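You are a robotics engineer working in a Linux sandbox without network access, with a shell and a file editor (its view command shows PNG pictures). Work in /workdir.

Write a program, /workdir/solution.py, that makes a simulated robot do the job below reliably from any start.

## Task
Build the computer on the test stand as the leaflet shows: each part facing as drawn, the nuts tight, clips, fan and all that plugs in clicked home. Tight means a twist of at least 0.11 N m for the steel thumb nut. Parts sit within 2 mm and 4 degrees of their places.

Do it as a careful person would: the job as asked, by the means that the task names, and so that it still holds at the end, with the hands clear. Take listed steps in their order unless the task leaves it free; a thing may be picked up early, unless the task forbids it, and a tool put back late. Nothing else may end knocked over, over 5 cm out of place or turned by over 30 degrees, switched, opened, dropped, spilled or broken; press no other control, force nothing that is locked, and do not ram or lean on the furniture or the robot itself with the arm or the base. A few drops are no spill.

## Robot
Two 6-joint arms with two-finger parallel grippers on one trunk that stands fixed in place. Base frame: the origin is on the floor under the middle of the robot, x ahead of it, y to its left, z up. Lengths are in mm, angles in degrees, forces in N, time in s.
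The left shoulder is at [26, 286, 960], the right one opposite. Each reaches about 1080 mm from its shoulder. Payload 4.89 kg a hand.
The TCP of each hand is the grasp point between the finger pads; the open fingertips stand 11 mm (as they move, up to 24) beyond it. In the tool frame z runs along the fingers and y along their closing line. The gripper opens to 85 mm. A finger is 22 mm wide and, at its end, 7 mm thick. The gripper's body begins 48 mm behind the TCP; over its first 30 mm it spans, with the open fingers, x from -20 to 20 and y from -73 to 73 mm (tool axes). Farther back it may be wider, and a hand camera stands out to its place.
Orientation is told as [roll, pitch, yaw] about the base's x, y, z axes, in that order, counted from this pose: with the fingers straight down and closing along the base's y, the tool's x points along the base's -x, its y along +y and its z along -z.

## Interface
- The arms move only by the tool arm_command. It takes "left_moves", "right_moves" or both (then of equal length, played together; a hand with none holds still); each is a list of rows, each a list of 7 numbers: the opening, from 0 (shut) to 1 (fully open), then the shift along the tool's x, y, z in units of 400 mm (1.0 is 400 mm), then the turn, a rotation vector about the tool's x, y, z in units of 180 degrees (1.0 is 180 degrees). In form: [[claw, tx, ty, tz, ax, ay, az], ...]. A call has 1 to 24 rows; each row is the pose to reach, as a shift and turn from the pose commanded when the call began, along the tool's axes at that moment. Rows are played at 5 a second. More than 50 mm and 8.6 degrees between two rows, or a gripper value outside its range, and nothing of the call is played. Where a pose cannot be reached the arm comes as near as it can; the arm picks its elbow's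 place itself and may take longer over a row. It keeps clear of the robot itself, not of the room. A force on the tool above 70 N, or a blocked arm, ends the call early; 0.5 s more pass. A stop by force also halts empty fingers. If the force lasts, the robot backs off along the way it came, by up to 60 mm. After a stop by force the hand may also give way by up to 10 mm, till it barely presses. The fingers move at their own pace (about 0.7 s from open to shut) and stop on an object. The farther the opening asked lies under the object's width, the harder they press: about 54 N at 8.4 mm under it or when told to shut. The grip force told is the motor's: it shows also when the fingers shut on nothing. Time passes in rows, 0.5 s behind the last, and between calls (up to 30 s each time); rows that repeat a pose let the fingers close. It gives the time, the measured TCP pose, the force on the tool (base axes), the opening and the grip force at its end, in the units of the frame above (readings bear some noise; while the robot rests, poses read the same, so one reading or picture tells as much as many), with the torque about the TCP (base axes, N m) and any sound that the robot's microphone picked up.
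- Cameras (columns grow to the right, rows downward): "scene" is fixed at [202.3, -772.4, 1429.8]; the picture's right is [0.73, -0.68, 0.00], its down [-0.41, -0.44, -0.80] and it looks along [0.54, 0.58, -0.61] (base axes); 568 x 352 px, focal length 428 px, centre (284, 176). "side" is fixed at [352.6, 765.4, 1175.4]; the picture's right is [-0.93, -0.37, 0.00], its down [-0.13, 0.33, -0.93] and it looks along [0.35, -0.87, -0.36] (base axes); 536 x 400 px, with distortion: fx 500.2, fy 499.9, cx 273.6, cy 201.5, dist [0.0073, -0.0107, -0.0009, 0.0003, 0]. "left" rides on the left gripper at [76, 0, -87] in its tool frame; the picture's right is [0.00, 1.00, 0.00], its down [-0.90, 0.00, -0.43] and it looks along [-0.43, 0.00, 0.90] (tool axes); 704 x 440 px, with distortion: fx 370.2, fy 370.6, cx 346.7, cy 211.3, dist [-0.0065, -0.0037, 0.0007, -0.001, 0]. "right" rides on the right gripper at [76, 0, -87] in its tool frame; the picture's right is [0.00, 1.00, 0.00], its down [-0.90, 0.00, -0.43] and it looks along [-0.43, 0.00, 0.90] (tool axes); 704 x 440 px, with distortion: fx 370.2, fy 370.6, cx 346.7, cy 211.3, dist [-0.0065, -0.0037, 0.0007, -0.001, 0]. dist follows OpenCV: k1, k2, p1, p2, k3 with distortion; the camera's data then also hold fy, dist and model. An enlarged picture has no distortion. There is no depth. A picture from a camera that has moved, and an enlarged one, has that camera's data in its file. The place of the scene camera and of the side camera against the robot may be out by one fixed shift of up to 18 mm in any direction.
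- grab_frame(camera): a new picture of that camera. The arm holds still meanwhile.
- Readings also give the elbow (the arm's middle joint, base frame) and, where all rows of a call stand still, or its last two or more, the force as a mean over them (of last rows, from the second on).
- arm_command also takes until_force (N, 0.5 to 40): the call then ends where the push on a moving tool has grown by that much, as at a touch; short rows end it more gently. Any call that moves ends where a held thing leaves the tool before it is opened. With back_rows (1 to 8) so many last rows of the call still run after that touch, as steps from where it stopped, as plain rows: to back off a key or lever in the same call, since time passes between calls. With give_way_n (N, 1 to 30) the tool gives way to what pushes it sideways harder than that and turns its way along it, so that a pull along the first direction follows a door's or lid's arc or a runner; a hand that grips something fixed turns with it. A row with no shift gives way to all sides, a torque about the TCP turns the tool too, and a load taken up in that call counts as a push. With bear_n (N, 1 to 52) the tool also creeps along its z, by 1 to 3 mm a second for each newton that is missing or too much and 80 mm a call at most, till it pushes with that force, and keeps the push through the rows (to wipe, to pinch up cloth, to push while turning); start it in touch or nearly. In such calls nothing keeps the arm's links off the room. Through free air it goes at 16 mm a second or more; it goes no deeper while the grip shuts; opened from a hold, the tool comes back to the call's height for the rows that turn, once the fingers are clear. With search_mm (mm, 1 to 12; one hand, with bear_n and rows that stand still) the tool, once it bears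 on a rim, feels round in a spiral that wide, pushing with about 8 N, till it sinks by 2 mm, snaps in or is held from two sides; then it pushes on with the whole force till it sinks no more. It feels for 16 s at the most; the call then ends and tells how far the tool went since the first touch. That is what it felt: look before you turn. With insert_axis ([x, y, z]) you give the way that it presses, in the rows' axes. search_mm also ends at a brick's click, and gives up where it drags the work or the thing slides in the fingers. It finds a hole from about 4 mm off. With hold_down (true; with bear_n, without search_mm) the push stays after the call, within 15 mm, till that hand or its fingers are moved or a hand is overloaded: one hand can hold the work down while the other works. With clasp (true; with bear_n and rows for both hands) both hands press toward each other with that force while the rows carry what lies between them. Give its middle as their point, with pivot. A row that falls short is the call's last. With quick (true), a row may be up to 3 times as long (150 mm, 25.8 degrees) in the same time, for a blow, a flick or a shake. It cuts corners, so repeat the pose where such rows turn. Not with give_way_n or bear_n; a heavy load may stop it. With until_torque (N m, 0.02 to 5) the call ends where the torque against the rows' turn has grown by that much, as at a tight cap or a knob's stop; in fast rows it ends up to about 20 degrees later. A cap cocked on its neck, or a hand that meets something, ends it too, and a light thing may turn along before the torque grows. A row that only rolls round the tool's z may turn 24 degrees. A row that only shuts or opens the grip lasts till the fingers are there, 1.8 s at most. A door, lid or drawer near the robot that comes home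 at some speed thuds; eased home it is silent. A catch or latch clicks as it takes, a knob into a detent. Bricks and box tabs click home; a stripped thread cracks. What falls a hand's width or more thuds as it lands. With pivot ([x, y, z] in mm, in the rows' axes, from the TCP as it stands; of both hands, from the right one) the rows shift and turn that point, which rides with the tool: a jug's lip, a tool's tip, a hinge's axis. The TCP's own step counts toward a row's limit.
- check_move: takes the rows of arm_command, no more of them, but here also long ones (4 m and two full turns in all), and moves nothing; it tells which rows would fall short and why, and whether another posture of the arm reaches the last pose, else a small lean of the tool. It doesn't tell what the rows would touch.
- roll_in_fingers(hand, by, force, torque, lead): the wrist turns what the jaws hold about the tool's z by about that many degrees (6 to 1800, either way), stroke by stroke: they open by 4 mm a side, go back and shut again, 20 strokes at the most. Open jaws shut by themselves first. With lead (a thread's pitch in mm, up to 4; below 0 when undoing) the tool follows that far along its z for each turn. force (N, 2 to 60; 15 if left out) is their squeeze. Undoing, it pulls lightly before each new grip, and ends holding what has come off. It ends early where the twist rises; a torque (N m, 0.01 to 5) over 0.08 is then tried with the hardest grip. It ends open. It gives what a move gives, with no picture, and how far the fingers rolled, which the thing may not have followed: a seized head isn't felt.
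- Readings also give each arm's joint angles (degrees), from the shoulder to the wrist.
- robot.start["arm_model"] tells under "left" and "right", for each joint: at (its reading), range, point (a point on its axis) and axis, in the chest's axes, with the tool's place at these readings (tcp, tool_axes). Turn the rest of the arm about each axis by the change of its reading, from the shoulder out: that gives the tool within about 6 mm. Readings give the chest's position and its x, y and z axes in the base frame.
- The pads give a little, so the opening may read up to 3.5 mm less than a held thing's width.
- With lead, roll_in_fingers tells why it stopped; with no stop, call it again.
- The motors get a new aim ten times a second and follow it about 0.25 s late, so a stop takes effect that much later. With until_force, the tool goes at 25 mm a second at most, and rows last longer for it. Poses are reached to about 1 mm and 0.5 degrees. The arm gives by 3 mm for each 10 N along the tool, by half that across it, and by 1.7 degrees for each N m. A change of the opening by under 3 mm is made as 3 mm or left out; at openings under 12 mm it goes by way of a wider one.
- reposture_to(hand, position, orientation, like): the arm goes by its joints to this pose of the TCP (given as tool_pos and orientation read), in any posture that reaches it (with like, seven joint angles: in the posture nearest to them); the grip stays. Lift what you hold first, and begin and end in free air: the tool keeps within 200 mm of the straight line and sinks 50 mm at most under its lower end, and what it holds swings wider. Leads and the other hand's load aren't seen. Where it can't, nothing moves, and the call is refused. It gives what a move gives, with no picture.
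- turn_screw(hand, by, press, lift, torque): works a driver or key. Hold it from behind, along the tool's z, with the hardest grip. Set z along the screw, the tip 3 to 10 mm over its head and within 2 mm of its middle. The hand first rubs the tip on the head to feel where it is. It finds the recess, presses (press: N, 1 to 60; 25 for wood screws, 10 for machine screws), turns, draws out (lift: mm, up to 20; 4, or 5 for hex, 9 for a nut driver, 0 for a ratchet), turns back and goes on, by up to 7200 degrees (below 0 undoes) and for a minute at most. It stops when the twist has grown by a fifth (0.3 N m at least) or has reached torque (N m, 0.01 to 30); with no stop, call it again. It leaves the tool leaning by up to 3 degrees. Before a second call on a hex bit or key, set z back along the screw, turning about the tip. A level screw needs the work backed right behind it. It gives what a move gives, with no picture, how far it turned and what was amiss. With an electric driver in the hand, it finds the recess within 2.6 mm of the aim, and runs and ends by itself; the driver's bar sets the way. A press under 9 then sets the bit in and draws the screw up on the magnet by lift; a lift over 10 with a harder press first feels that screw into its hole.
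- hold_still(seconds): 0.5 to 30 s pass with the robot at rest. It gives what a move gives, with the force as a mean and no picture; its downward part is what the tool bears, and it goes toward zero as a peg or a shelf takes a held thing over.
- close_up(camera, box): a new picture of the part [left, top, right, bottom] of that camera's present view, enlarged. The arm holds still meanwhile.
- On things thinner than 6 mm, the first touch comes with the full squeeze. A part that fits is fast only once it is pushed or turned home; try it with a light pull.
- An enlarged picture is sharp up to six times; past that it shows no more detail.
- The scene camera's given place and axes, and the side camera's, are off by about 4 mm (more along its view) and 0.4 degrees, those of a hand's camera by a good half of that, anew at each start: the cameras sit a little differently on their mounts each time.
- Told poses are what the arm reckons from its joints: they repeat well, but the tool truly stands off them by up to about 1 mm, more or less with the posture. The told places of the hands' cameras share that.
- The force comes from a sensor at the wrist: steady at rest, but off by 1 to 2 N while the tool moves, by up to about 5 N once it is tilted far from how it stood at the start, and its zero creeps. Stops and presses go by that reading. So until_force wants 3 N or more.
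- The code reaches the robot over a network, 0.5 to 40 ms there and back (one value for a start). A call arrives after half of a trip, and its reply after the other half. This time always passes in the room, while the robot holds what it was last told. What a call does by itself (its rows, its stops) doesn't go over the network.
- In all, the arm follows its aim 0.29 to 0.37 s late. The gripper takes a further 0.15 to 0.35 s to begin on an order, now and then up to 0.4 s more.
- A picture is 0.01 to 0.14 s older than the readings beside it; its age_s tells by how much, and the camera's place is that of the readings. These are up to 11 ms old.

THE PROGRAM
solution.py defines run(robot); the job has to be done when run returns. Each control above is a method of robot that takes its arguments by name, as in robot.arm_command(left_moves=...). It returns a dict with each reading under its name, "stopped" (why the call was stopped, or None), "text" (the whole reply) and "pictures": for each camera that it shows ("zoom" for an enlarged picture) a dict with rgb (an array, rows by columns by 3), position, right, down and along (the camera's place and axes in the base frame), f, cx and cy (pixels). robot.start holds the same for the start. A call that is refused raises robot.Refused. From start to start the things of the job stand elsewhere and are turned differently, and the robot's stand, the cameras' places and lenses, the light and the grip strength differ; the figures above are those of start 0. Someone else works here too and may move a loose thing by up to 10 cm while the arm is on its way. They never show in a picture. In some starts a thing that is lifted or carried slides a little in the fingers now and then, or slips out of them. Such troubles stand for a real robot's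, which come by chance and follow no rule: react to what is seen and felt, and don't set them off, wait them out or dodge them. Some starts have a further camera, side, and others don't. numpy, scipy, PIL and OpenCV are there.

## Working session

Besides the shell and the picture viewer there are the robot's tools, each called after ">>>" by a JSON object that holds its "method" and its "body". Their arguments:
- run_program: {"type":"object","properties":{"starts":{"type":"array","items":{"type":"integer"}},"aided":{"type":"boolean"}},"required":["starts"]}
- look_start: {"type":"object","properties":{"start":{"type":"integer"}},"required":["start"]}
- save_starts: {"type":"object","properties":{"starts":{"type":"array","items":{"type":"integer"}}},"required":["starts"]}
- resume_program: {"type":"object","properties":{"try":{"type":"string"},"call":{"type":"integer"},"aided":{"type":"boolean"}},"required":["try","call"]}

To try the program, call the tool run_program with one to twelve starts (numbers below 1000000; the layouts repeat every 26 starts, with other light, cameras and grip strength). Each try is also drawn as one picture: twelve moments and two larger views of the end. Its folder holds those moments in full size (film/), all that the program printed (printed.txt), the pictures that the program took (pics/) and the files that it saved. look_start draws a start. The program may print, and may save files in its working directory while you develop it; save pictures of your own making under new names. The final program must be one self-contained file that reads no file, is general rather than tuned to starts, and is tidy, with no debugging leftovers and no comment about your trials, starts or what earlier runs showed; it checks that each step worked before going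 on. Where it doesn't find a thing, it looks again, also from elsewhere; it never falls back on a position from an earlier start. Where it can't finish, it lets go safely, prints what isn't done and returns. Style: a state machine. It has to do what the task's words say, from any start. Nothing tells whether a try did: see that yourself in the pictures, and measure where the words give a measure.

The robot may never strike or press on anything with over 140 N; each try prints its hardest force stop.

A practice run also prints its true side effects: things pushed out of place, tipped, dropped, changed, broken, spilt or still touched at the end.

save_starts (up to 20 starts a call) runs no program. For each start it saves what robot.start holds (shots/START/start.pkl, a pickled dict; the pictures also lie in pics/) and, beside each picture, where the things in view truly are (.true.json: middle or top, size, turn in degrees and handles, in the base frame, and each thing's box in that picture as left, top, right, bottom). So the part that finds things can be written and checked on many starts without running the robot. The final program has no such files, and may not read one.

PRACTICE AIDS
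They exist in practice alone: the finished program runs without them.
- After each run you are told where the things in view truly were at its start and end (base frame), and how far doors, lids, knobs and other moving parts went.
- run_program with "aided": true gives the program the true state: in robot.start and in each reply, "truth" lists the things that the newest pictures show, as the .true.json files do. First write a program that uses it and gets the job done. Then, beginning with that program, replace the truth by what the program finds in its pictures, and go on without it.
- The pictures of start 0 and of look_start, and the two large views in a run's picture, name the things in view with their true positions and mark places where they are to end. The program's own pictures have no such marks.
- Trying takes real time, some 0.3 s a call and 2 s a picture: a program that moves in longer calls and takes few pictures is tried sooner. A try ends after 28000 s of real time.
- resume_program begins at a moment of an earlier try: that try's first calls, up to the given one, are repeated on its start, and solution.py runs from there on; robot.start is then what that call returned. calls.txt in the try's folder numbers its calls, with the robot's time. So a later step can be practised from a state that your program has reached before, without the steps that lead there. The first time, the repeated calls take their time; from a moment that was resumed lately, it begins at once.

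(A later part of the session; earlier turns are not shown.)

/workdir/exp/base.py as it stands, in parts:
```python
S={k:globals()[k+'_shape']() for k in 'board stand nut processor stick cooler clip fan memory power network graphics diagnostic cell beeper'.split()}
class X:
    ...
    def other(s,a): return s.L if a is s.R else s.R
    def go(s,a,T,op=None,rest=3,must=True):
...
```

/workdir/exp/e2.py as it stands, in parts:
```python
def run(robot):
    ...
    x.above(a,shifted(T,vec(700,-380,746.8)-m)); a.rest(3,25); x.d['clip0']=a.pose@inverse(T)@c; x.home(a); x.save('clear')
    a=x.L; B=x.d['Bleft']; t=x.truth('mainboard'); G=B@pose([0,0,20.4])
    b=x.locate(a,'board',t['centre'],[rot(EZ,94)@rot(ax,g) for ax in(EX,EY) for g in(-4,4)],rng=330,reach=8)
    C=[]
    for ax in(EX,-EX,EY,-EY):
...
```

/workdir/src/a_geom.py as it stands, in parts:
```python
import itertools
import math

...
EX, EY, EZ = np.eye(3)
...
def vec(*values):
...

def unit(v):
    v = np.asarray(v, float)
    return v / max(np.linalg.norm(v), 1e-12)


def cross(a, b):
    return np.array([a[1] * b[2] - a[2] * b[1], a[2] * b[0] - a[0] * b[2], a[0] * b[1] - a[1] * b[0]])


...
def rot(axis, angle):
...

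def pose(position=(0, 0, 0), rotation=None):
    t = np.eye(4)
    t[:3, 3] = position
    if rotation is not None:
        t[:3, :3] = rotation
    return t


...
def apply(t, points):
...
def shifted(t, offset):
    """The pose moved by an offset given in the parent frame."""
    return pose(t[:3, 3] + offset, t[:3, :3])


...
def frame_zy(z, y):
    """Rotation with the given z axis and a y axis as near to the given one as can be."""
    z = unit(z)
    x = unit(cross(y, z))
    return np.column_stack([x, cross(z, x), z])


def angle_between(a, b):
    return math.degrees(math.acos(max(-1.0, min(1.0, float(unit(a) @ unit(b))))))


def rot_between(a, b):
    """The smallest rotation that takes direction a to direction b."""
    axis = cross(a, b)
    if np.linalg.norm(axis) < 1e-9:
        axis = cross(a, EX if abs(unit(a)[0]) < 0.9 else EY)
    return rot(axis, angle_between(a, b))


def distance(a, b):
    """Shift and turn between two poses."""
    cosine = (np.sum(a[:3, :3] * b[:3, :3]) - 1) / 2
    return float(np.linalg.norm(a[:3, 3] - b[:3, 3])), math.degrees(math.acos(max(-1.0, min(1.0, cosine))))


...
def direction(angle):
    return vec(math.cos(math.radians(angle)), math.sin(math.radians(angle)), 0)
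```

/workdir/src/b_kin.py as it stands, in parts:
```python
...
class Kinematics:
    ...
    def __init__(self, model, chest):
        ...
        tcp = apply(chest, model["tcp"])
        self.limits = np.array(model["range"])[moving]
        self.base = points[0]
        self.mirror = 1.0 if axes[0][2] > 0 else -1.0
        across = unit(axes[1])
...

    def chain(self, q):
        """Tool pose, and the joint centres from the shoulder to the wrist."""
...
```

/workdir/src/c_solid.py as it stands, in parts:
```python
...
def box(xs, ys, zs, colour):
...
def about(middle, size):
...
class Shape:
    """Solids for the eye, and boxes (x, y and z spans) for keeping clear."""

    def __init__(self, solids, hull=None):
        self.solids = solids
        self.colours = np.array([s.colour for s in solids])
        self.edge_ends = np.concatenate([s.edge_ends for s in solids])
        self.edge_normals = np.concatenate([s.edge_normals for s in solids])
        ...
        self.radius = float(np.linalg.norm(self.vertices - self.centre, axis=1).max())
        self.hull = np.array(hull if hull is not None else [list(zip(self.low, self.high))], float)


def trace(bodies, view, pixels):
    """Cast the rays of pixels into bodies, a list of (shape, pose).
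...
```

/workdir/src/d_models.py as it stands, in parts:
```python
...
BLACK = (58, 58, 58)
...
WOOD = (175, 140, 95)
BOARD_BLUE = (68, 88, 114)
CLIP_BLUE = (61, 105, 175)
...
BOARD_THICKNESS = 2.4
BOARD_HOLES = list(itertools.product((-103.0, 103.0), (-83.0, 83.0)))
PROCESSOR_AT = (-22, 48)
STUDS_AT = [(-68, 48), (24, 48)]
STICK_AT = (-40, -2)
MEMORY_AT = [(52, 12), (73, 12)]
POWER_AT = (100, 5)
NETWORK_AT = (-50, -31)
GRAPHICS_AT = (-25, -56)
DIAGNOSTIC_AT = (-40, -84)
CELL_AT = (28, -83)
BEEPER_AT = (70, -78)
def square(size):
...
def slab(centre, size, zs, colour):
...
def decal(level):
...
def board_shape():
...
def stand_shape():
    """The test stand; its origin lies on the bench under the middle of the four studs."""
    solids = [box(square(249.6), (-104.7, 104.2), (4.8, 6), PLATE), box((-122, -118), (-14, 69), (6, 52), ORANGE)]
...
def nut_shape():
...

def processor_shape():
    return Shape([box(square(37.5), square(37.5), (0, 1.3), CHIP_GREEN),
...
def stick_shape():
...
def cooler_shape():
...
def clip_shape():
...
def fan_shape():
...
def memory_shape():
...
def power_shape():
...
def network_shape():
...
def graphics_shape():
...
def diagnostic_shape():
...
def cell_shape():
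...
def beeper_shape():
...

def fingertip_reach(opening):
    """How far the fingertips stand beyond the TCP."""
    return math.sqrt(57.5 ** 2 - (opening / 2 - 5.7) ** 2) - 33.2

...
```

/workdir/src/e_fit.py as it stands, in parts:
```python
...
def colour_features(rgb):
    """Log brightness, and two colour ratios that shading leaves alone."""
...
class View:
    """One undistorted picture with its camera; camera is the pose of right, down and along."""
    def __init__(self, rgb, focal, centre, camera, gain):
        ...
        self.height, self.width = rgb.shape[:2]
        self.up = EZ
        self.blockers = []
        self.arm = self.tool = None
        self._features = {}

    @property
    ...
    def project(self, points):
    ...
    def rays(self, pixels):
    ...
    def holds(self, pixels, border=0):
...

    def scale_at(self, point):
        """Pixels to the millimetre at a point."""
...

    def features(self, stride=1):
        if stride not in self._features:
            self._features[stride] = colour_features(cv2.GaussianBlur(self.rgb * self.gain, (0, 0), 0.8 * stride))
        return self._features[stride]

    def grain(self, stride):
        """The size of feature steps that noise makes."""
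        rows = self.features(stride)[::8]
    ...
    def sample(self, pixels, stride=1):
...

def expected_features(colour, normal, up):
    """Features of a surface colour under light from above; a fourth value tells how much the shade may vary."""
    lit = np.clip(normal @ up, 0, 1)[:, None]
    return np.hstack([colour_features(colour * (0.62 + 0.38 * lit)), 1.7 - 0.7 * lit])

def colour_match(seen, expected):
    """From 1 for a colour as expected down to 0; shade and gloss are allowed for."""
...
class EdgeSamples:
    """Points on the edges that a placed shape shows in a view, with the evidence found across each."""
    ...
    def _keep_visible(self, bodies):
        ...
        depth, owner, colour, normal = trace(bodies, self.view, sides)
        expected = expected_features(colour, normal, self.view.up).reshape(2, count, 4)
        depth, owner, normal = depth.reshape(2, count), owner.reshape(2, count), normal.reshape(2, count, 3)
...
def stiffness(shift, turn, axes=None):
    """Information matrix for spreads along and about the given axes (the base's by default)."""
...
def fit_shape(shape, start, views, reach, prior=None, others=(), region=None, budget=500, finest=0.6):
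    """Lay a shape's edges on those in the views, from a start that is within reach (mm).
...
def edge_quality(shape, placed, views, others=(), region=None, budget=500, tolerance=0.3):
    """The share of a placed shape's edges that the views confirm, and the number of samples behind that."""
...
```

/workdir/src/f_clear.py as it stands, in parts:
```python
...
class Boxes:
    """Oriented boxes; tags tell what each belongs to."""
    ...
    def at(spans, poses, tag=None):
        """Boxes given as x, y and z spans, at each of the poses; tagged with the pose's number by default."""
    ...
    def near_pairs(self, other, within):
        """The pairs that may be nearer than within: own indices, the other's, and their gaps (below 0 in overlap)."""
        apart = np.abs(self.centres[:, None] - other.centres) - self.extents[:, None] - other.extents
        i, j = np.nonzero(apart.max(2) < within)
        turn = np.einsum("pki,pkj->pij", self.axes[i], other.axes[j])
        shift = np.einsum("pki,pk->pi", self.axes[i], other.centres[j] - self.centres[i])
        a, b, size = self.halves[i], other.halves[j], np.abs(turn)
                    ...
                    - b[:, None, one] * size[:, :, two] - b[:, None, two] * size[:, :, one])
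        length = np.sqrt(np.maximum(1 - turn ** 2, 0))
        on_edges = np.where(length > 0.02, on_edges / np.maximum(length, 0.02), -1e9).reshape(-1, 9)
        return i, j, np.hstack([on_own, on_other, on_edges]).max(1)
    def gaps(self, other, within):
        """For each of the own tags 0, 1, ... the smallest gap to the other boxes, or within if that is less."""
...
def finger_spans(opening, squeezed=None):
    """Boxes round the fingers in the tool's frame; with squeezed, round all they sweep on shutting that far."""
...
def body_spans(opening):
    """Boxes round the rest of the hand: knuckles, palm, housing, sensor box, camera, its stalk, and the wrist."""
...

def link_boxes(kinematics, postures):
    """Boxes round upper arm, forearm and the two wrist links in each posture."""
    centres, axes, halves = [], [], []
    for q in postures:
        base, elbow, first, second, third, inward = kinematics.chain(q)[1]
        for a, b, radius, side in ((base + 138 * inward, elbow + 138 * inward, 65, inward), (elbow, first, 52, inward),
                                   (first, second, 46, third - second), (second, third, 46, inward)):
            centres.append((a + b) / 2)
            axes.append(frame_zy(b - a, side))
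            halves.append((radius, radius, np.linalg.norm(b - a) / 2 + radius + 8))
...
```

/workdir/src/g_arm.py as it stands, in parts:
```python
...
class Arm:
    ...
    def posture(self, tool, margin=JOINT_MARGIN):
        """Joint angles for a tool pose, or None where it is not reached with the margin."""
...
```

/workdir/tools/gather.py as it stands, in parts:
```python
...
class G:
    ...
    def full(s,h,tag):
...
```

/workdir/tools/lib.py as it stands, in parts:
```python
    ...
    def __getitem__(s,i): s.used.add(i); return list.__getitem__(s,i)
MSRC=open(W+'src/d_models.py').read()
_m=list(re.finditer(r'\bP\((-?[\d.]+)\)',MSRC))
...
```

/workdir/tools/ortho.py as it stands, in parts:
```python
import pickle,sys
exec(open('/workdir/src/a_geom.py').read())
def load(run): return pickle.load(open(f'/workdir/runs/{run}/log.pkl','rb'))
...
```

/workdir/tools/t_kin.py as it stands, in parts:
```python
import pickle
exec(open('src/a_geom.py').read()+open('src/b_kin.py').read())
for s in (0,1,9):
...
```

View /workdir/v/a.png

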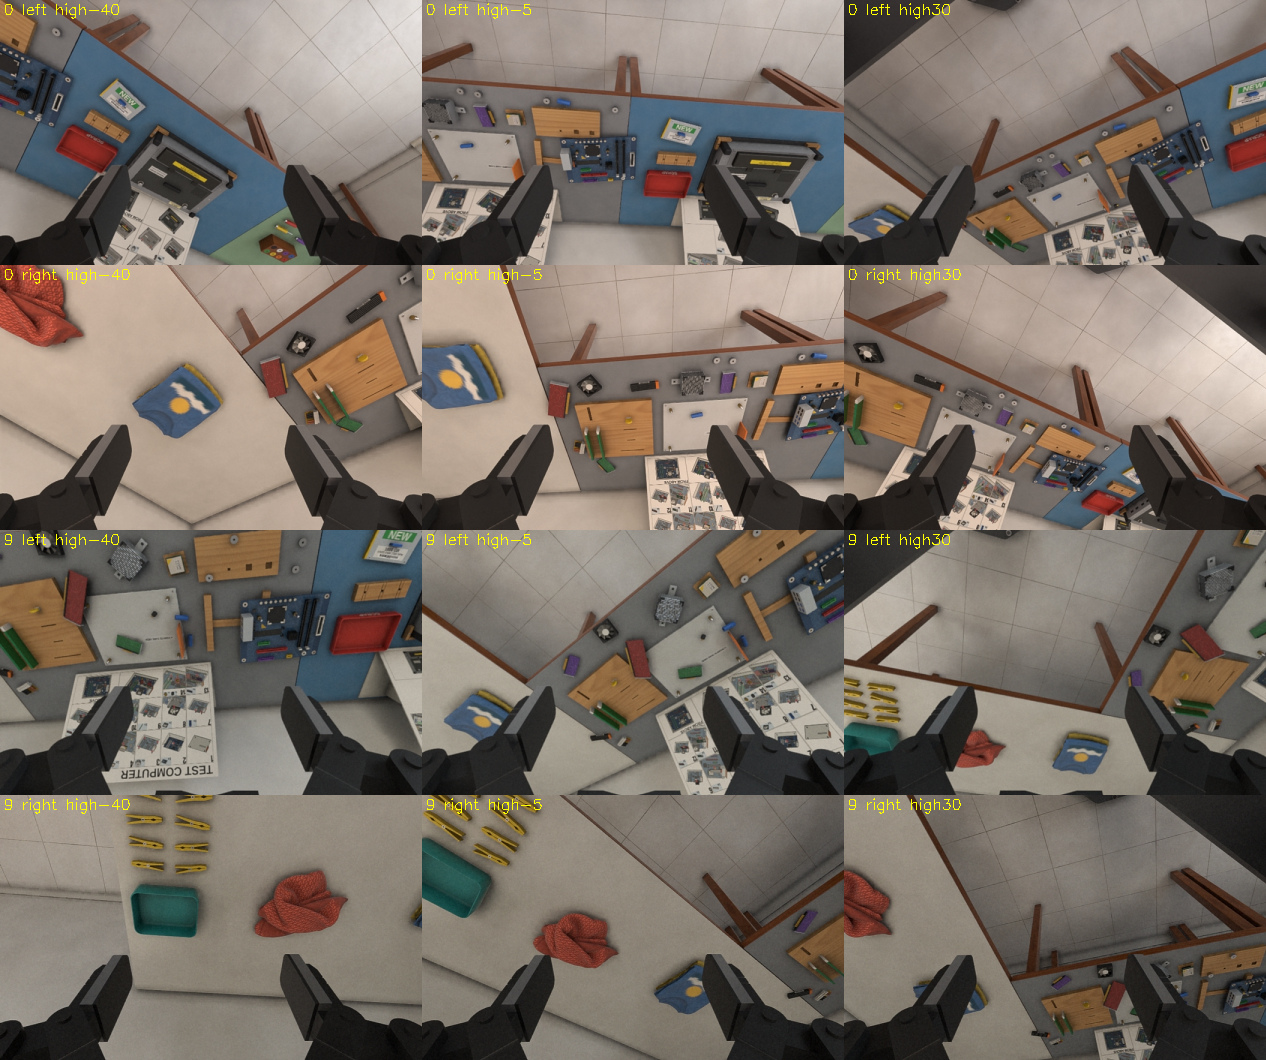

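```bash
cd /workdir && mkdir -p old && cp -r src old/src3 && python - <<'EOF'
import re
p='src/b_kin.py'; s=open(p).read()
i=s.index('    def chain(self, q):')
s=s[:i]+'''    def _frame(self, turn, pitch):
        """The arm plane's normal, and the directions along and across the last link in that plane."""
        out = EX * np.cos(turn) + EY * self.mirror * np.sin(turn)
        inward = -EX * np.sin(turn) + EY * self.mirror * np.cos(turn)
        return out, inward, out * np.cos(pitch) - EZ * np.sin(pitch), -out * np.sin(pitch) - EZ * np.cos(pitch)

    def chain(self, q):
        """Tool poses, and the joint centres from the shoulder to the wrist, for any array of postures."""
        a1, a2, a3, a4, a5, a6 = np.moveaxis(np.radians(q), -1, 0)[..., None]
        out, inward, link, down = self._frame(a1, a2 + a3 - a4)
        elbow = self.base + self.upper * (out * np.sin(a2) + EZ * np.cos(a2))
        first = elbow + self.fore * (out * np.sin(a2 + a3) + EZ * np.cos(a2 + a3))
        second = first + inward * self.offset
        third = second + link * self.wrist
        z = down * np.sin(a5) + inward * np.cos(a5)
        x = -link * np.cos(a6) + (inward * np.sin(a5) - down * np.cos(a5)) * np.sin(a6)
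        return pose(third + z * self.hand, np.stack([x, np.cross(z, x), z], -1)), (elbow, first, second, third, inward)

    def forward(self, q):
        return self.chain(q)[0]

    def solve(self, tools):
        """Joint angles for any array of tool poses; not numbers where out of reach."""
        x, z = tools[..., :3, 0], tools[..., :3, 2]
        third = tools[..., :3, 3] - z * self.hand - self.base
        with np.errstate(invalid="ignore", divide="ignore"):
            a1 = (np.arctan2(self.mirror * third[..., 1], third[..., 0])
                  - np.arcsin(self.offset / np.hypot(third[..., 0], third[..., 1])))[..., None]
            out = self._frame(a1, 0.0)[0]
            pitch = np.arctan2(-dot(z, out), -z[..., 2:])
            _, inward, link, down = self._frame(a1, pitch)
            a5 = np.arccos(np.clip(dot(z, inward), -1, 1))
            a6 = np.arctan2(dot(x, inward * np.sin(a5) - down * np.cos(a5)), -dot(x, link))
            first = third - link * self.wrist
            reach, height = dot(first, out), first[..., 2:]
            cosine = (reach ** 2 + height ** 2 - self.upper ** 2 - self.fore ** 2) / (2 * self.upper * self.fore)
            a3 = np.arccos(cosine)
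        a2 = np.arctan2(reach, height) - np.arctan2(self.fore * np.sin(a3), self.upper + self.fore * cosine)
        return np.degrees(np.concatenate([a1, a2, a3, a2 + a3 - pitch, a5, a6], -1))

    def margin(self, q):
        """Degrees to the nearest joint limit or singular posture; far below 0 out of reach."""
        return np.nan_to_num(np.minimum(q - self.limits[:, 0], self.limits[:, 1] - q).min(-1), nan=-180.0)

    def ease(self, tools):
        """The margin with which tool poses are reached."""
        return self.margin(self.solve(tools))
'''
s=s.replace('''        self.base = points[0]''','''        self.limits[2, 0], self.limits[4, 0] = 10.0, 12.0
        self.base = points[0]''').replace('np.array(model["range"])[moving]','np.array(model["range"], float)[moving]')
open(p,'w').write(s)

p='src/a_geom.py'; s=open(p).read()
s=s.replace('''def unit(v):
    v = np.asarray(v, float)
    return v / max(np.linalg.norm(v), 1e-12)


def cross(a, b):
    return np.array([a[1] * b[2] - a[2] * b[1], a[2] * b[0] - a[0] * b[2], a[0] * b[1] - a[1] * b[0]])
''','''def length(v):
    return np.linalg.norm(v, axis=-1)


def unit(v):
    return v / np.maximum(length(v), 1e-12)[..., None]


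def dot(a, b):
    return np.sum(a * b, -1, keepdims=True)
''')
s=s.replace('''def pose(position=(0, 0, 0), rotation=None):
    t = np.eye(4)
    t[:3, 3] = position
    if rotation is not None:
        t[:3, :3] = rotation
    return t
''','''def pose(position=(0, 0, 0), rotation=np.eye(3)):
    """A pose, or an array of them for arrays of positions or rotations."""
    t = np.zeros(np.broadcast_shapes(np.shape(position)[:-1], np.shape(rotation)[:-2]) + (4, 4))
    t[..., :3, :3], t[..., :3, 3], t[..., 3, 3] = rotation, position, 1
    return t
''')
s=s.replace('''    return pose(t[:3, 3] + offset, t[:3, :3])
''','''    return pose(t[..., :3, 3] + offset, t[..., :3, :3])


def backed(tool, way):
    """The tool's pose drawn back along its fingers."""
    return shifted(tool, -way * tool[..., :3, 2])
''')
s=s.replace('''    x = unit(cross(y, z))
    return np.column_stack([x, cross(z, x), z])
''','''    x = unit(np.cross(y, z))
    return np.stack([x, np.cross(z, x), np.broadcast_to(z, x.shape)], -1)
''')
s=s.replace('''    return math.degrees(math.acos(max(-1.0, min(1.0, float(unit(a) @ unit(b))))))
''','''    return np.degrees(np.arccos(np.clip(np.sum(unit(a) * unit(b), -1), -1, 1)))
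''')
s=s.replace('''    axis = cross(a, b)
    if np.linalg.norm(axis) < 1e-9:
        axis = cross(a, EX''','''    axis = np.cross(a, b)
    if length(axis) < 1e-9:
        axis = np.cross(a, EX''')
s=s.replace('''    cosine = (np.sum(a[:3, :3] * b[:3, :3]) - 1) / 2
    return float(np.linalg.norm(a[:3, 3] - b[:3, 3])), math.degrees(math.acos(max(-1.0, min(1.0, cosine))))
''','''    cosine = (np.sum(a[..., :3, :3] * b[..., :3, :3], (-2, -1)) - 1) / 2
    return length(a[..., :3, 3] - b[..., :3, 3]), np.degrees(np.arccos(np.clip(cosine, -1, 1)))
''')
s=s.replace('''    return vec(math.cos(math.radians(angle)), math.sin(math.radians(angle)), 0)
''','''    """The level unit vector with a heading, or an array of them."""
    radians = np.radians(angle)[..., None]
    return EX * np.cos(radians) + EY * np.sin(radians)


def yaws(count):
    """Evenly spread rotations about z."""
    return np.array([rot(EZ, 360.0 * k / count) for k in range(count)])
''')
s=s.replace('import itertools\n','import functools\nimport itertools\n')
open(p,'w').write(s)

p='src/c_solid.py'; s=open(p).read()
s=s.replace('def __init__(self, solids, hull=None):','def __init__(self, solids):')
s=s.replace('''        self.hull = np.array(hull if hull is not None else [list(zip(self.low, self.high))], float)
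''','''        spans = np.array([np.column_stack([s.vertices.min(0), s.vertices.max(0)]) for s in solids])
        self.hull = spans[np.ptp(spans, axis=2).min(1) > 0.1]
        self.corners = np.array(list(itertools.product(*zip(self.low, self.high))))

    def resting(self, up):
        """The pose in which it stands over the origin with one of its directions up."""
        rotation = rot_between(up, EZ)
        return pose(-(rotation @ self.centre) * (1, 1, 0) - EZ * (self.vertices @ rotation[2]).min(), rotation)
''')
s=s.replace('        self.colours = np.array([s.colour for s in solids])\n','')
open(p,'w').write(s)

p='src/d_models.py'; s=open(p).read()
s=s.replace('''def fingertip_reach(opening):''','''def rack_shape():
    slots = (((-43, 89), (81, 3)), ((-43, 39), (27, 3)), ((-43, -9), (41, 3)), ((76, -84), (8, 51)))
    return Shape([box(square(230), square(240), (0, 13.5), WOOD)]
                 + [slab(centre, size, decal(13.5), WOOD_SHADE) for centre, size in slots])


def block_shape():
    return Shape([box(square(185), square(92), (0, 12), WOOD)]
                 + [slab((x, 23), (size, size), decal(12), WOOD_SHADE) for x, size in ((-70, 14), (-25, 14), (20, 6))])


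def rest_shape():
    return Shape([slab((x, 0), (18, 160), (0, 14), WOOD) for x in (-73, 73)] + [slab((0, 0), (128, 20), (0, 14), WOOD)])


def pedestal_shape():
    return Shape([box(square(46), square(46), (0, 4), WOOD), box(square(28), square(28), (4, 12.5), BLACK)])


def fingertip_reach(opening):''')
s=s.replace('BOARD_BLUE =','WOOD_SHADE = (95, 68, 45)\nBOARD_BLUE =',1)
s=s.replace('return math.sqrt(57.5 ** 2','return np.sqrt(57.5 ** 2')
open(p,'w').write(s)

p='src/e_fit.py'; s=open(p).read()
s=s.replace('''        self.arm = self.tool = None
        self._features = {}
''','''        self.tool = None
''')
s=s.replace('''    def features(self, stride=1):
        if stride not in self._features:
            self._features[stride] = colour_features(cv2.GaussianBlur(self.rgb * self.gain, (0, 0), 0.8 * stride))
        return self._features[stride]

    def grain(self, stride):
''','''    @functools.lru_cache(maxsize=12)
    def features(self, stride):
        return colour_features(cv2.GaussianBlur(self.rgb * self.gain, (0, 0), 0.8 * stride))

    @functools.lru_cache(maxsize=12)
    def grain(self, stride):
''')
s=s.replace('        self.up = EZ\n','').replace('def expected_features(colour, normal, up):','def expected_features(colour, normal):').replace('lit = np.clip(normal @ up, 0, 1)[:, None]','lit = np.clip(normal[..., 2:], 0, 1)').replace('return np.hstack([colour_features(colour * (0.62 + 0.38 * lit)), 1.7 - 0.7 * lit])','return np.concatenate([colour_features(colour * (0.62 + 0.38 * lit)), 1.7 - 0.7 * lit], -1)').replace('expected_features(colour, normal, self.view.up)','expected_features(colour, normal)')
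s+='''

def colour_quality(shape, placed, views, others=()):
    """How well the faces of a placed shape show their colours, from 0 to 1; small patches count much."""
    colours, matches = [np.zeros((0, 3))], [np.zeros(0)]
    for view in views:
        corners = np.clip(view.project(apply(placed, shape.corners))[0], 0, (view.width - 1, view.height - 1))
        xs, ys = np.linspace(corners.min(0), corners.max(0), 36).T
        pixels = np.stack(np.meshgrid(xs, ys), -1).reshape(-1, 2)
        _, owner, colour, normal = trace([(shape, placed)] + list(others) + view.blockers, view, pixels)
        seen = owner == 0
        if seen.any() and np.ptp(corners, axis=0).min() > 2:
            colours.append(colour[seen])
            matches.append(colour_match(view.sample(pixels[seen], 1), expected_features(colour[seen], normal[seen])))
    _, patch, sizes = np.unique(np.concatenate(colours), axis=0, return_inverse=True, return_counts=True)
    if not len(sizes):
        return 0.0
    means = np.bincount(patch.ravel(), np.concatenate(matches)) / sizes
    return float(np.exp(np.average(np.log(0.1 + 0.9 * means), weights=np.sqrt(sizes))))
'''
open(p,'w').write(s)

p='src/f_clear.py'; s=open(p).read()
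i=s.index('def link_boxes')
s=s[:i]+'''def link_boxes(kinematics, postures):
    """Boxes round upper arm, forearm and the two wrist links, tagged by posture."""
    elbow, first, second, third, inward = kinematics.chain(postures)[1]
    starts = np.concatenate([kinematics.base + 138 * inward, elbow, first, second])
    ends = np.concatenate([elbow + 138 * inward, first, second, third])
    radii = np.repeat([65.0, 52.0, 46.0, 46.0], len(postures))
    return Boxes((starts + ends) / 2, frame_zy(ends - starts, np.concatenate([inward, inward, third - second, inward])),
                 np.column_stack([radii, radii, length(ends - starts) / 2 + radii + 8]), np.tile(np.arange(len(postures)), 4))
'''
s=s.replace('''        apart = np.abs(self.centres[:, None] - other.centres) - self.extents[:, None] - other.extents
        i, j = np.nonzero(apart.max(2) < within)
''','''        low, high = self.centres - self.extents - within, self.centres + self.extents + within
        other_low, other_high = other.centres - other.extents, other.centres + other.extents
        around = np.flatnonzero(np.all((other_high > low.min(0)) & (other_low < high.max(0)), axis=1))
        near = np.ones((len(low), len(around)), bool)
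        for k in range(3):
            near &= (other_high[around, k] > low[:, k, None]) & (other_low[around, k] < high[:, k, None])
        i, j = np.nonzero(near)
        j = around[j]
''')
s=s.replace('''        length = np.sqrt(np.maximum(1 - turn ** 2, 0))
        on_edges = np.where(length > 0.02, on_edges / np.maximum(length, 0.02), -1e9).reshape(-1, 9)''','''        sine = np.sqrt(np.maximum(1 - turn ** 2, 0))
        on_edges = np.where(sine > 0.02, on_edges / np.maximum(sine, 0.02), -1e9).reshape(-1, 9)''')
s=s.replace('''        turn = np.einsum("pki,pkj->pij", self.axes[i], other.axes[j])
''','''        turn = self.axes[i].transpose(0, 2, 1) @ other.axes[j]
''')
open(p,'w').write(s)
EOF
git mv 2>/dev/null; mv src/g_arm.py src/j_arm.py; mv src/h_travel.py src/k_travel.py; mv src/i_calib.py src/l_calib.py
cat > src/g_kinds.py <<'EOF'


# ----------------------------------------------------------------------------
# Kinds of things: how they lie, how they can be held, and where they go.
# ----------------------------------------------------------------------------

ROUND = 12
BITES = np.array([3.2, 4.5, 5.8, 7.2, 8.6, 10.5, 13.0, 16.0, 20.0, 25.0])
SIDE_STEPS = np.array([-34.0, -26, -19, -13, -8, -5, -2.5, 0, 2.5, 5, 8, 13, 19, 26, 34])


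class Grasps:
    """Tool poses in a part's frame, with the width held, a cost, the middle of the contact and a group of likes."""

    def __init__(self, tools, widths, costs, contacts, groups):
        self.tools, self.widths, self.costs, self.contacts, self.groups = tools, widths, costs, contacts, groups

    @staticmethod
    def single(tool, width):
        contact = apply(tool, EZ * (fingertip_reach(width) - 6))
        return Grasps(tool[None], vec(width), vec(0), contact[None], np.zeros(1, int))


class Grip:
    """Two opposite faces of a part: a box, and the axis along which the fingers close on it."""

    def __init__(self, axis, xs, ys, zs, cost=0.0):
        self.index, self.spans, self.cost = "xyz".index(axis), np.array([xs, ys, zs], float), cost
        self.width = float(np.ptp(self.spans[self.index]))

    def _face_points(self):
        marks = [np.linspace(low, high, 1 if k == self.index else max(2, int((high - low) / 1.5) + 1))
                 for k, (low, high) in enumerate(self.spans)]
        points = np.array(list(itertools.product(*marks)))
        points[:, self.index] = self.spans[self.index].mean()
        return points

    def placements(self, shape, heavy):
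        """Ways to lay the pads on the faces, as rows of Grasps without the group's number."""
        closing, middle, points = np.eye(3)[self.index], self.spans.mean(1), self._face_points()
        for angle in range(0, 360, 10):
            axes = frame_zy(rot(closing, angle) @ np.roll(closing, 1), closing)
            across, _, along = ((points - middle) @ axes).T
            for side in SIDE_STEPS:
                under = np.abs(across - side) < 9.5
                if not under.any():
                    continue
                tips = along[under].min() + BITES
                touch = under & (along < tips[:, None] - 0.3)
                share = touch / touch.sum(1, keepdims=True)
                contacts = share @ points
                spread = np.sqrt(np.maximum(share @ length(points) ** 2 - length(contacts) ** 2, 0.1))
                lever = length((contacts - shape.centre) * (1 - closing))
                costs = (self.cost + 12 / BITES + 10 / spread + ((share @ across - side) / 5) ** 2
                         + lever / (8 if heavy else 25) + 0.1 * np.maximum(tips - along[under].max() - 7, 0))
                for k in np.flatnonzero((costs < 14) & (tips < along[under].max() + 12)):
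                    place = middle + axes @ (side, 0, tips[k] - fingertip_reach(self.width))
                    yield pose(place, axes), costs[k], contacts[k], (angle, round(side / 9))

    def room(self, shape, tools):
        """Whether the hand at each tool pose touches the part nowhere but on the two faces."""
        spans = finger_spans(self.width + 0.7) + body_spans(self.width + 0.7)[:3]
        return Boxes.at(spans, tools).gaps(Boxes.at(shape.hull, np.eye(4)), 0.1) > 0


class Kind:
    """What is known of a kind of thing.

    turns is its symmetry about z; ups are the sides that usually lie up, and other_ups those that may after a fall;
    cell is the grain, in mm, at which it is searched; entry is how deep it goes into its seat.
    """

    def __init__(self, name, shape, grips=(), count=1, turns=1, ups=(EZ,), other_ups=(), cell=2, entry=6.0, clicks=True):
        self.name, self.shape, self.grips, self.count, self.turns = name, shape, grips, count, turns
        self.ups, self.other_ups, self.cell, self.entry, self.clicks = ups, other_ups, cell, entry, clicks
        self.symmetries = pose(rotation=yaws(turns))

    @functools.cached_property
    def grasps(self):
        rows, groups = [], {}
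        for number, grip in enumerate(self.grips):
            found = list(grip.placements(self.shape, heavy=self.shape.radius > 100))
            for (tool, cost, contact, like), fits in zip(found, grip.room(self.shape, np.array([f[0] for f in found]))):
                for flip, spin in enumerate(pose(rotation=yaws(2)) if fits else ()):
                    rows.append((tool @ spin, grip.width, cost, contact, groups.setdefault((number, like, flip), len(groups))))
        return Grasps(*map(np.array, zip(*rows)))

    def equals(self, placed):
        """All poses that mean the same; a round thing is first rolled so that its y axis is level."""
        if self.turns == ROUND and abs(placed[2, 2]) < 0.97:
            placed = pose(placed[:3, 3], frame_zy(placed[:3, 2], np.cross(EZ, placed[:3, 2])))
        return placed @ self.symmetries


def card_kind(name, shape, plug, thickness_grips):
    ends, top = (shape.low[0], shape.high[0]), shape.high[2] - 0.2
    grips = thickness_grips + [Grip("z", square(plug), square(2), (0, top), 1.5)]
    if ends[1] - ends[0] < 78:
        grips.append(Grip("x", ends, square(2), (6.1, top), 0.5))
    return Kind(name, shape, grips, ups=(EY, EZ), other_ups=(-EY,))


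BOARD = Kind("mainboard", board_shape(), [Grip(axis, about(25, 22.1), about(-13, 22), (3, 17.2)) for axis in "xy"],
             cell=4, entry=10.1, clicks=False)
NUT = Kind("thumb nut", nut_shape(), [Grip("y", square(3), square(16), (0, 10)), Grip("z", square(12), square(12), (0, 10), 4)],
           count=4, turns=ROUND, other_ups=(EX,), cell=1, entry=7.7, clicks=False)
PROCESSOR = Kind("processor", processor_shape(), [Grip("x", square(37.5), square(33), (0, 4.6)),
                                                  Grip("y", square(33), square(37.5), (0, 4.6))],
                 other_ups=(-EZ,), entry=3.5, clicks=False)
STICK = Kind("storage stick", stick_shape(), [Grip("y", square(80), square(22.1), (0, 9.7))],
             other_ups=(-EZ, EY, -EY), entry=3.6)
COOLER = Kind("cooler", cooler_shape(), [Grip("y", square(58), square(58.1), (3, 32)),
                                         Grip("x", square(58.1), square(58), (6.7, 32), 0.5)],
              turns=2, other_ups=(-EZ, EY), entry=16.0, clicks=False)
CLIP = Kind("cooler clip", clip_shape(), [Grip("y", square(1), square(13), (0, 33)), Grip("z", square(8), square(8), (0, 34), 3)],
            count=2, turns=ROUND, ups=(EX,), other_ups=(EZ, -EZ), entry=12.9)
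FAN = Kind("fan", fan_shape(), [Grip("y", square(50), square(50.1), (0, 15))], turns=4, other_ups=(-EZ, EX), entry=4.1)
MEMORY = Kind("memory module", memory_shape(), [Grip("x", square(6.35), square(133), (5.9, 31)),
                                                Grip("z", square(2), square(133), (0, 31), 3)],
              count=2, other_ups=(EX, -EX), entry=15.5)
POWER = Kind("power module", power_shape(), [Grip("y", (-4, 2), square(52.2), (6.1, 38)),
                                             Grip("x", (-3.1, 4.95), square(44), (15, 35)),
                                             Grip("z", (-3.1, -1.1), square(50), (0, 38), 2)],
             ups=(EX,), other_ups=(-EX, EZ))
NETWORK = card_kind("network card", network_shape(), 26, [Grip("y", (-33, 35), square(2), (33.6, 43.5)),
                                                          Grip("y", (-14, 35), (-2.6, 1), (10, 43.5), 1.5)])
GRAPHICS = card_kind("graphics card", graphics_shape(), 80, [Grip("y", (-55, 56), (-5.1, 1), (10, 53.2)),
                                                             Grip("y", (-13, 29), (-12, 1), (10, 51.6))])
DIAGNOSTIC = card_kind("diagnostic card", diagnostic_shape(), 40, [Grip("y", (-33, -1), square(2), (10, 39.5)),
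                                                                   Grip("y", (0, 26), (-5, 1), (17.7, 35.4))])
BEEPER = Kind("beeper", beeper_shape(), [Grip("y", square(1), square(12.5), (6.1, 17.4)),
                                         Grip("z", square(4), square(4), (0, 17.4), 3)],
              turns=ROUND, ups=(EX,), other_ups=(EZ, -EZ), cell=1)
CELL = Kind("coin cell", cell_shape(), [Grip("y", square(16), square(4.4), (11, 29)),
                                        Grip("x", square(20.8), square(4), (16, 23.4), 2)],
            other_ups=(EY, -EY), cell=1)

STAND = Kind("test stand", stand_shape(), cell=4)
RACK = Kind("rack", rack_shape(), cell=4)
BLOCK = Kind("block", block_shape(), cell=4)
REST = Kind("board rest", rest_shape(), turns=2, cell=4)
PEDESTAL = Kind("pedestal", pedestal_shape(), turns=4)

FIXTURES = [RACK, BLOCK, REST]
PARTS = [BOARD, GRAPHICS, NETWORK, DIAGNOSTIC, COOLER, FAN, MEMORY, POWER, STICK, PROCESSOR, CLIP, CELL, BEEPER, NUT]
BOARD_ON_STAND = pose((0, 0, 18 + BOARD_THICKNESS))

# The leaflet's steps after the mainboard, each with its seat in the board's frame.
STEPS = [(kind, pose((*place, height))) for kind, places, height in (
    (NUT, BOARD_HOLES, 0.0), (PROCESSOR, [PROCESSOR_AT], 3.9), (STICK, [STICK_AT], 1.8), (COOLER, [PROCESSOR_AT], 8.95),
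    (CLIP, STUDS_AT, 15.05), (FAN, [PROCESSOR_AT], 41.0), (MEMORY, MEMORY_AT, 0.6), (POWER, [POWER_AT], 0.6),
    (NETWORK, [NETWORK_AT], 0.6), (GRAPHICS, [GRAPHICS_AT], 0.6), (DIAGNOSTIC, [DIAGNOSTIC_AT], 0.6),
    (BEEPER, [BEEPER_AT], 0.6), (CELL, [CELL_AT], 0.8)) for place in places]
EOF
cat > src/h_detect.py <<'EOF'


# ----------------------------------------------------------------------------
# Finding things: templates are tried on the view from above, and the best places are fitted.
# ----------------------------------------------------------------------------

EDGE_BINS = 8
UNSEEN = 0.45


class Template:
    """What a kind shows from above with one side up: patches of colour and edges, as probe points."""

    def __init__(self, kind, up):
        shape, size = kind.shape, 110
        self.rest = shape.resting(up)
        grain = shape.radius / 50
        above = View(np.zeros((size, size, 3), np.uint8), 5000 / grain, (54.5, 54.5), pose(EZ * 5000, np.diag([1, -1, -1])), 1.0)
        pixels = np.random.default_rng(0).permutation(np.indices((size, size)).reshape(2, -1).T).astype(float)
        depth, owner, colours, _ = trace([(shape, self.rest)], above, pixels)
        pixels, depth, colours = pixels[owner == 0], depth[owner == 0], colours[owner == 0]
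        points = above.position + above.rays(pixels) * depth[:, None]
        self.patches = []
        for colour in np.unique(colours, axis=0):
            patch = points[np.all(colours == colour, axis=1)]
            cells = len(patch) * (grain / kind.cell) ** 2
            if cells > 10:
                self.patches.append((tuple(colour), patch[:int(np.clip(math.sqrt(cells), 4, 16))], cells))
        edges = EdgeSamples(shape, self.rest, above, 0.1)
        chosen = np.searchsorted(np.cumsum(edges.clear) / edges.clear.sum(), (np.arange(32) + 0.5) / 32)
        self.edge_headings = np.degrees(np.arctan2(-edges.across[chosen, 1], edges.across[chosen, 0]))
        self.probes = np.concatenate([patch for _, patch, _ in self.patches] + [edges.points[chosen]])
        self.radius = float(length(points[:, :2]).max())
        turns = kind.turns if abs(up[2]) > 0.5 else 1
        count = 1 if turns == ROUND else math.ceil(2 * math.pi * self.radius / turns / (1.6 * kind.cell))
        self.yaws = np.arange(count) * 360.0 / turns / count


@functools.lru_cache(maxsize=None)
def template_of(kind, up):
    return Template(kind, vec(*up))


class Plan:
    """A view laid on a level plane round a point, with maps of where each colour and each edge direction shows."""

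    def __init__(self, view, middle, half, cell):
        self.view, self.cell, self.level = view, cell, middle[2]
        self.size = 2 * int(half / cell) + 1
        self.corner = middle[:2] - cell * (self.size // 2)
        rows, columns = np.indices((self.size, self.size))
        self.places = self.corner + cell * np.stack([columns, rows], -1)
        pixels, depth = view.project(np.dstack([self.places, np.full(rows.shape, self.level)]))
        self.seen = view.holds(pixels, 1) & (depth > 20) & ~view.behind_fingers(pixels)
        stride = int(np.clip(round(0.5 * cell * view.scale_at(middle)), 1, 4))
        self.features = view.sample(pixels, stride)
        self.edges = self._edge_maps(0.03 + 2 * view.grain(stride))
        self._colours = {}

    def _widened(self, values):
        values = cv2.dilate(np.where(self.seen, values, UNSEEN).astype(np.float32), np.ones((3, 3)))
        return cv2.blur(values, (2, 2), anchor=(0, 0)) / 2 + cv2.blur(values, (2, 2), anchor=(1, 1)) / 2

    def _edge_maps(self, floor):
        gx, gy = (cv2.Sobel(self.features, cv2.CV_32F, *order, scale=0.25) for order in ((1, 0), (0, 1)))
        xx, xy, yy = np.sum(gx * gx, 2), np.sum(gx * gy, 2), np.sum(gy * gy, 2)
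        strength = (xx + yy) / (xx + yy + (2 * floor) ** 2)
        double = np.arctan2(2 * xy, xx - yy)
        return [self._widened(strength * np.maximum(np.cos(double - np.float32(2 * np.pi * k / EDGE_BINS)), 0))
                for k in range(EDGE_BINS)]

    def colour(self, colour):
        if colour not in self._colours:
            expected = expected_features(vec(*colour), EZ).astype(np.float32)
            self._colours[colour] = self._widened(colour_match(self.features, expected))
        return self._colours[colour]

    def _seeds(self, template, within):
        """The cells round which all of a template's colours, and edges, show in about the right amounts."""
        window = (2 * int(1.1 * template.radius / self.cell) + 1,) * 2
        chance = np.minimum(cv2.blur(np.max(self.edges, 0), window) / 0.3, 1)
        for colour, _, cells in template.patches:
            chance *= np.minimum(cv2.boxFilter(self.colour(colour) ** 2, -1, window, normalize=False) / cells, 1)
        chance *= self.seen & (length(self.places - self.places.mean((0, 1))) < within)
        return self.places[chance > 0.25 * 0.6 ** len(template.patches)]

    def _scores(self, template, seeds, probes):
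        """For each seed and yaw, the maps' values at some of the probes."""
        eye = self.view.position
        points = template.probes[probes]
        grow = (eye[2] - self.level) / (eye[2] - self.level - points[:, 2:])
        starts = np.rint((eye[:2] + (seeds[:, None] - eye[:2]) * grow - self.corner) / self.cell).astype(np.int32)
        turned_points = np.einsum("yij,pj->ypi", Rotation.from_rotvec(template.yaws[:, None] * EZ, True).as_matrix(), points)
        offsets = np.rint(turned_points[..., :2] * grow / self.cell).astype(np.int32)
        patch_layers = np.repeat(np.arange(len(template.patches)), [len(patch) for _, patch, _ in template.patches])
        bins = np.rint((template.edge_headings + template.yaws[:, None]) * EDGE_BINS / 180).astype(int) % EDGE_BINS
        layers = np.hstack([np.tile(EDGE_BINS + patch_layers, (len(bins), 1)), bins])[:, probes]
        maps = np.array(self.edges + [self.colour(colour) for colour, _, _ in template.patches])
        index = starts @ np.int32([1, self.size])
        steps = (offsets @ (1, self.size) + layers * self.size ** 2).astype(np.int32)
        return maps.take(index[:, None] + steps, mode="clip")

    def matches(self, template, within, count):
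        """The best places of a template within a distance of the middle, as (score, pose)."""
        seeds, everything = self._seeds(template, within), np.arange(len(template.probes))
        most = max(150, 20000 // len(template.yaws))
        if len(seeds) > most:
            pieces = np.array_split(seeds, math.ceil(len(seeds) / (5 * most)))
            rough = np.concatenate([self._scores(template, piece, everything[::4]).sum(2).max(1) for piece in pieces])
            seeds = seeds[np.argsort(-rough)[:most]]
        if not len(seeds):
            return []
        sizes = np.array([len(patch) for _, patch, _ in template.patches] + [len(template.edge_headings)])
        means = np.add.reduceat(self._scores(template, seeds, everything), np.cumsum(sizes) - sizes, axis=2) / sizes
        scores = means[..., -1] * np.exp(np.average(np.log(0.05 + 0.95 * means[..., :-1]), 2, sizes[:-1]))
        best, found = scores.max(1), []
        while len(found) < count and best.max() > 0.15:
            k = best.argmax()
            found.append((best[k], pose((*seeds[k], self.level), rot(EZ, template.yaws[scores[k].argmax()])) @ template.rest))
            best[length(seeds - seeds[k]) < max(0.35 * template.radius, 10)] = 0
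        return found


def candidates(kinds, sights, all_ups=False):
    """Template matches for each kind, the best first, as (score, pose, view).  Sights are (view, middle, radius)."""
    found = {kind: [] for kind in kinds}
    for view, middle, radius in sights:
        for cell in {kind.cell for kind in kinds}:
            alike = [kind for kind in kinds if kind.cell == cell]
            plan = Plan(view, middle, 1.2 * (radius + max(kind.shape.radius for kind in alike)) + 20, cell)
            for kind in alike:
                for up in kind.ups + kind.other_ups * all_ups:
                    found[kind] += [(*match, view) for match in plan.matches(template_of(kind, tuple(up)), radius, kind.count + 1)]
    return {kind: sorted(matches, key=lambda match: -match[0]) for kind, matches in found.items()}


def best_views(views, point, count=3):
    """The views that show a point largest, and well inside the picture."""
    rated = []
    for view in views:
        pixel, depth = view.project(point)
        if depth > 20 and view.holds(pixel, 12) and not view.behind_fingers(pixel):
            rated.append((view.scale_at(point) * unit(view.position - point)[2] ** 2, view))
    return [view for _, view in sorted(rated, key=lambda item: -item[0])[:count]]


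def judge(shape, placed, views, others):
    """How well a placed shape explains the views, from 0 to 1."""
    return edge_quality(shape, placed, views, others, budget=200, tolerance=0.5)[0] * colour_quality(shape, placed, views, others)


def look_alikes(kind, placed):
    """The poses that have nearly the outline of the given one."""
    shape = kind.shape
    spins = [rot(axis, 180) for axis in ((EX,) if kind.turns > 1 else (EX, EY, EZ))]
    if kind is PROCESSOR:
        spins += [rot(EZ, 90), rot(EZ, -90)]
    return [placed @ pose(shape.centre - spin @ shape.centre, spin) for spin in spins]


def refine(kind, start, views, others, reach):
    """Fit a kind to views from a rough pose, trying the other ways round, too.  Gives (score, pose)."""
    shape = kind.shape
    lean = 12 if kind.grips else 0.3

    def fitted(placed, within):
        prior = placed, stiffness((3 * within, 3 * within, 12 if kind.grips else 1), (lean, lean, 10))
        placed = fit_shape(shape, placed, views, within, prior, others, budget=120, finest=1.0).pose
        return judge(shape, placed, views, others), placed

    best = fitted(start, reach)
    if best[0] > 0.1:
        rivals = [(judge(shape, placed, views, others), placed) for placed in look_alikes(kind, best[1])]
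        rival = max(rivals, key=lambda item: item[0])
        if rival[0] > 0.6 * best[0]:
            best = max(best, fitted(rival[1], 2), key=lambda item: item[0])
    return best
EOF
python - <<'EOF'
p='/workdir/src/e_fit.py'; s=open(p).read()
s=s.replace('''    def scale_at(self, point):''','''    @functools.cached_property
    def _finger_mask(self):
        """Every fourth pixel that the own fingers hide."""
        mask = np.zeros((self.height // 4 + 1, self.width // 4 + 1), np.uint8)
        for shape, placed in self.blockers:
            for solid in shape.solids:
                corners = np.clip(self.project(apply(placed, solid.vertices))[0] / 4, -5000, 5000)
                cv2.fillConvexPoly(mask, cv2.convexHull(corners.astype(np.int32)), 1)
        return cv2.dilate(mask, np.ones((3, 3))) > 0

    def behind_fingers(self, pixels):
        cells = (np.clip(pixels, 0, (self.width - 1, self.height - 1)) / 4).astype(int)
        return self._finger_mask[cells[..., 1], cells[..., 0]]

    def scale_at(self, point):''')
open(p,'w').write(s)
EOF
cat > tools/t_g.py <<'EOF'
from lib import *
for k in PARTS:
    t=time.time(); g=k.grasps; print(k.name,len(g.tools),g.groups.max()+1,np.round(np.percentile(g.costs,[0,10,50,100]),1),np.unique(g.widths,return_counts=True),round(time.time()-t,2),len(k.shape.hull))
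for k in PARTS+FIXTURES+[STAND]:
    for up in k.ups:
        t=template_of(k,tuple(up)); print(k.name,up,len(t.yaws),[(tuple(map(int,c)),len(p),int(n)) for c,p,n in t.patches])
EOF
cd tools && python t_g.py
```

```text
mainboard 3500 230 [ 3.5  4.9  7.4 14. ] (array([22. , 22.1]), array([1666, 1834])) 0.24 80
graphics card 13660 930 [ 2.   3.8  6.2 14. ] (array([ 6.1, 13. , 57.4]), array([1926, 3908, 7826])) 0.47 6
network card 19154 1120 [ 2.3  3.9  6.5 14. ] (array([ 2. ,  3.6, 43.5, 71.9]), array([3216, 3978, 5620, 6340])) 0.55 6
diagnostic card 16644 902 [ 2.1  3.5  6.1 14. ] (array([ 2. ,  6. , 39.5, 71.9]), array([ 922, 3244, 6318, 6160])) 0.51 5
cooler 17260 1082 [ 1.6  2.9  5.3 13.9] (array([58.1]), array([17260])) 0.46 31
fan 8808 496 [ 1.7  2.5  5.  14. ] (array([50.1]), array([8808])) 0.21 2
memory module 17392 1176 [ 1.7  3.3  6.8 14. ] (array([ 6.35, 31.  ]), array([9708, 7684])) 0.43 3
power module 17332 938 [ 1.8  3.1  6.1 14. ] (array([ 8.05, 38.  , 52.2 ]), array([3846, 6812, 6674])) 0.47 8
storage stick 9132 552 [ 1.8  2.7  5.2 13.9] (array([22.1]), array([9132])) 0.21 8
processor 13136 608 [ 1.7  2.7  5.4 14. ] (array([37.5]), array([13136])) 0.3 2
cooler clip 10686 504 [ 1.6  3.2  7.4 14. ] (array([13., 34.]), array([5902, 4784])) 0.25 2
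coin cell 7208 406 [ 2.3  4.1  7.6 14. ] (array([ 4.4, 20.8]), array([3044, 4164])) 0.21 3
beeper 7846 432 [ 3.6  4.4  8.7 13.9] (array([12.5, 17.4]), array([4014, 3832])) 0.19 3
thumb nut 10400 432 [ 3.6  4.7  8.  14. ] (array([10., 16.]), array([5800, 4600])) 0.24 2
mainboard [0. 0. 1.] 142 [((58, 58, 58), 16, 360), ((68, 88, 114), 16, 1974), ((72, 144, 86), 4, 14), ((117, 80, 160), 4, 18), ((175, 175, 175), 4, 18), ((175, 180, 184), 10, 112), ((185, 68, 63), 6, 47), ((205, 203, 200), 8, 71), ((210, 180, 56), 4, 11)]
graphics card [0. 1. 0.] 131 [((58, 58, 58), 10, 114), ((135, 65, 62), 16, 1441), ((175, 142, 60), 10, 108), ((175, 180, 184), 4, 17)]
graphics card [0. 0. 1.] 119 [((58, 58, 58), 12, 147), ((135, 65, 62), 6, 40), ((185, 68, 63), 12, 152)]
network card [0. 1. 0.] 82 [((55, 100, 65), 16, 613), ((58, 58, 58), 7, 53), ((175, 142, 60), 6, 37), ((175, 180, 184), 4, 16)]
network card [0. 0. 1.] 72 [((55, 100, 65), 6, 45), ((58, 58, 58), 6, 46), ((175, 175, 175), 5, 34)]
diagnostic card [0. 1. 0.] 80 [((58, 58, 58), 7, 52), ((95, 68, 128), 16, 541), ((175, 142, 60), 7, 57), ((175, 180, 184), 4, 14)]
diagnostic card [0. 0. 1.] 72 [((58, 58, 58), 7, 63), ((95, 68, 128), 6, 44)]
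cooler [0. 0. 1.] 54 [((58, 58, 58), 8, 65), ((90, 90, 90), 4, 19), ((175, 180, 184), 16, 983)]
fan [0. 0. 1.] 18 [((58, 58, 58), 15, 228), ((85, 85, 82), 16, 343), ((205, 203, 200), 8, 70)]
memory module [0. 0. 1.] 130 [((48, 122, 78), 12, 167), ((205, 203, 200), 4, 16)]
power module [1. 0. 0.] 62 [((58, 58, 58), 9, 93), ((140, 115, 48), 12, 154), ((160, 100, 68), 7, 62), ((205, 203, 200), 13, 174)]
storage stick [0. 0. 1.] 81 [((58, 58, 58), 16, 390), ((205, 118, 56), 6, 45)]
processor [0. 0. 1.] 51 [((52, 80, 64), 8, 74), ((205, 203, 200), 15, 251), ((210, 180, 56), 4, 21)]
cooler clip [1. 0. 0.] 36 [((61, 105, 175), 10, 111)]
coin cell [0. 0. 1.] 42 [((205, 203, 200), 5, 26), ((210, 180, 56), 9, 93)]
beeper [1. 0. 0.] 42 [((58, 58, 58), 11, 141), ((175, 142, 60), 5, 28)]
thumb nut [0. 0. 1.] 1 [((35, 35, 35), 4, 16), ((175, 175, 175), 13, 186)]
rack [0. 0. 1.] 162 [((95, 68, 45), 7, 51), ((175, 140, 95), 16, 3435)]
block [0. 0. 1.] 101 [((95, 68, 45), 4, 24), ((175, 140, 95), 16, 1035)]
board rest [0. 0. 1.] 56 [((175, 140, 95), 16, 516)]
test stand [0. 0. 1.] 159 [((155, 130, 75), 4, 16), ((180, 181, 178), 16, 3252), ((205, 118, 56), 4, 16)]
```

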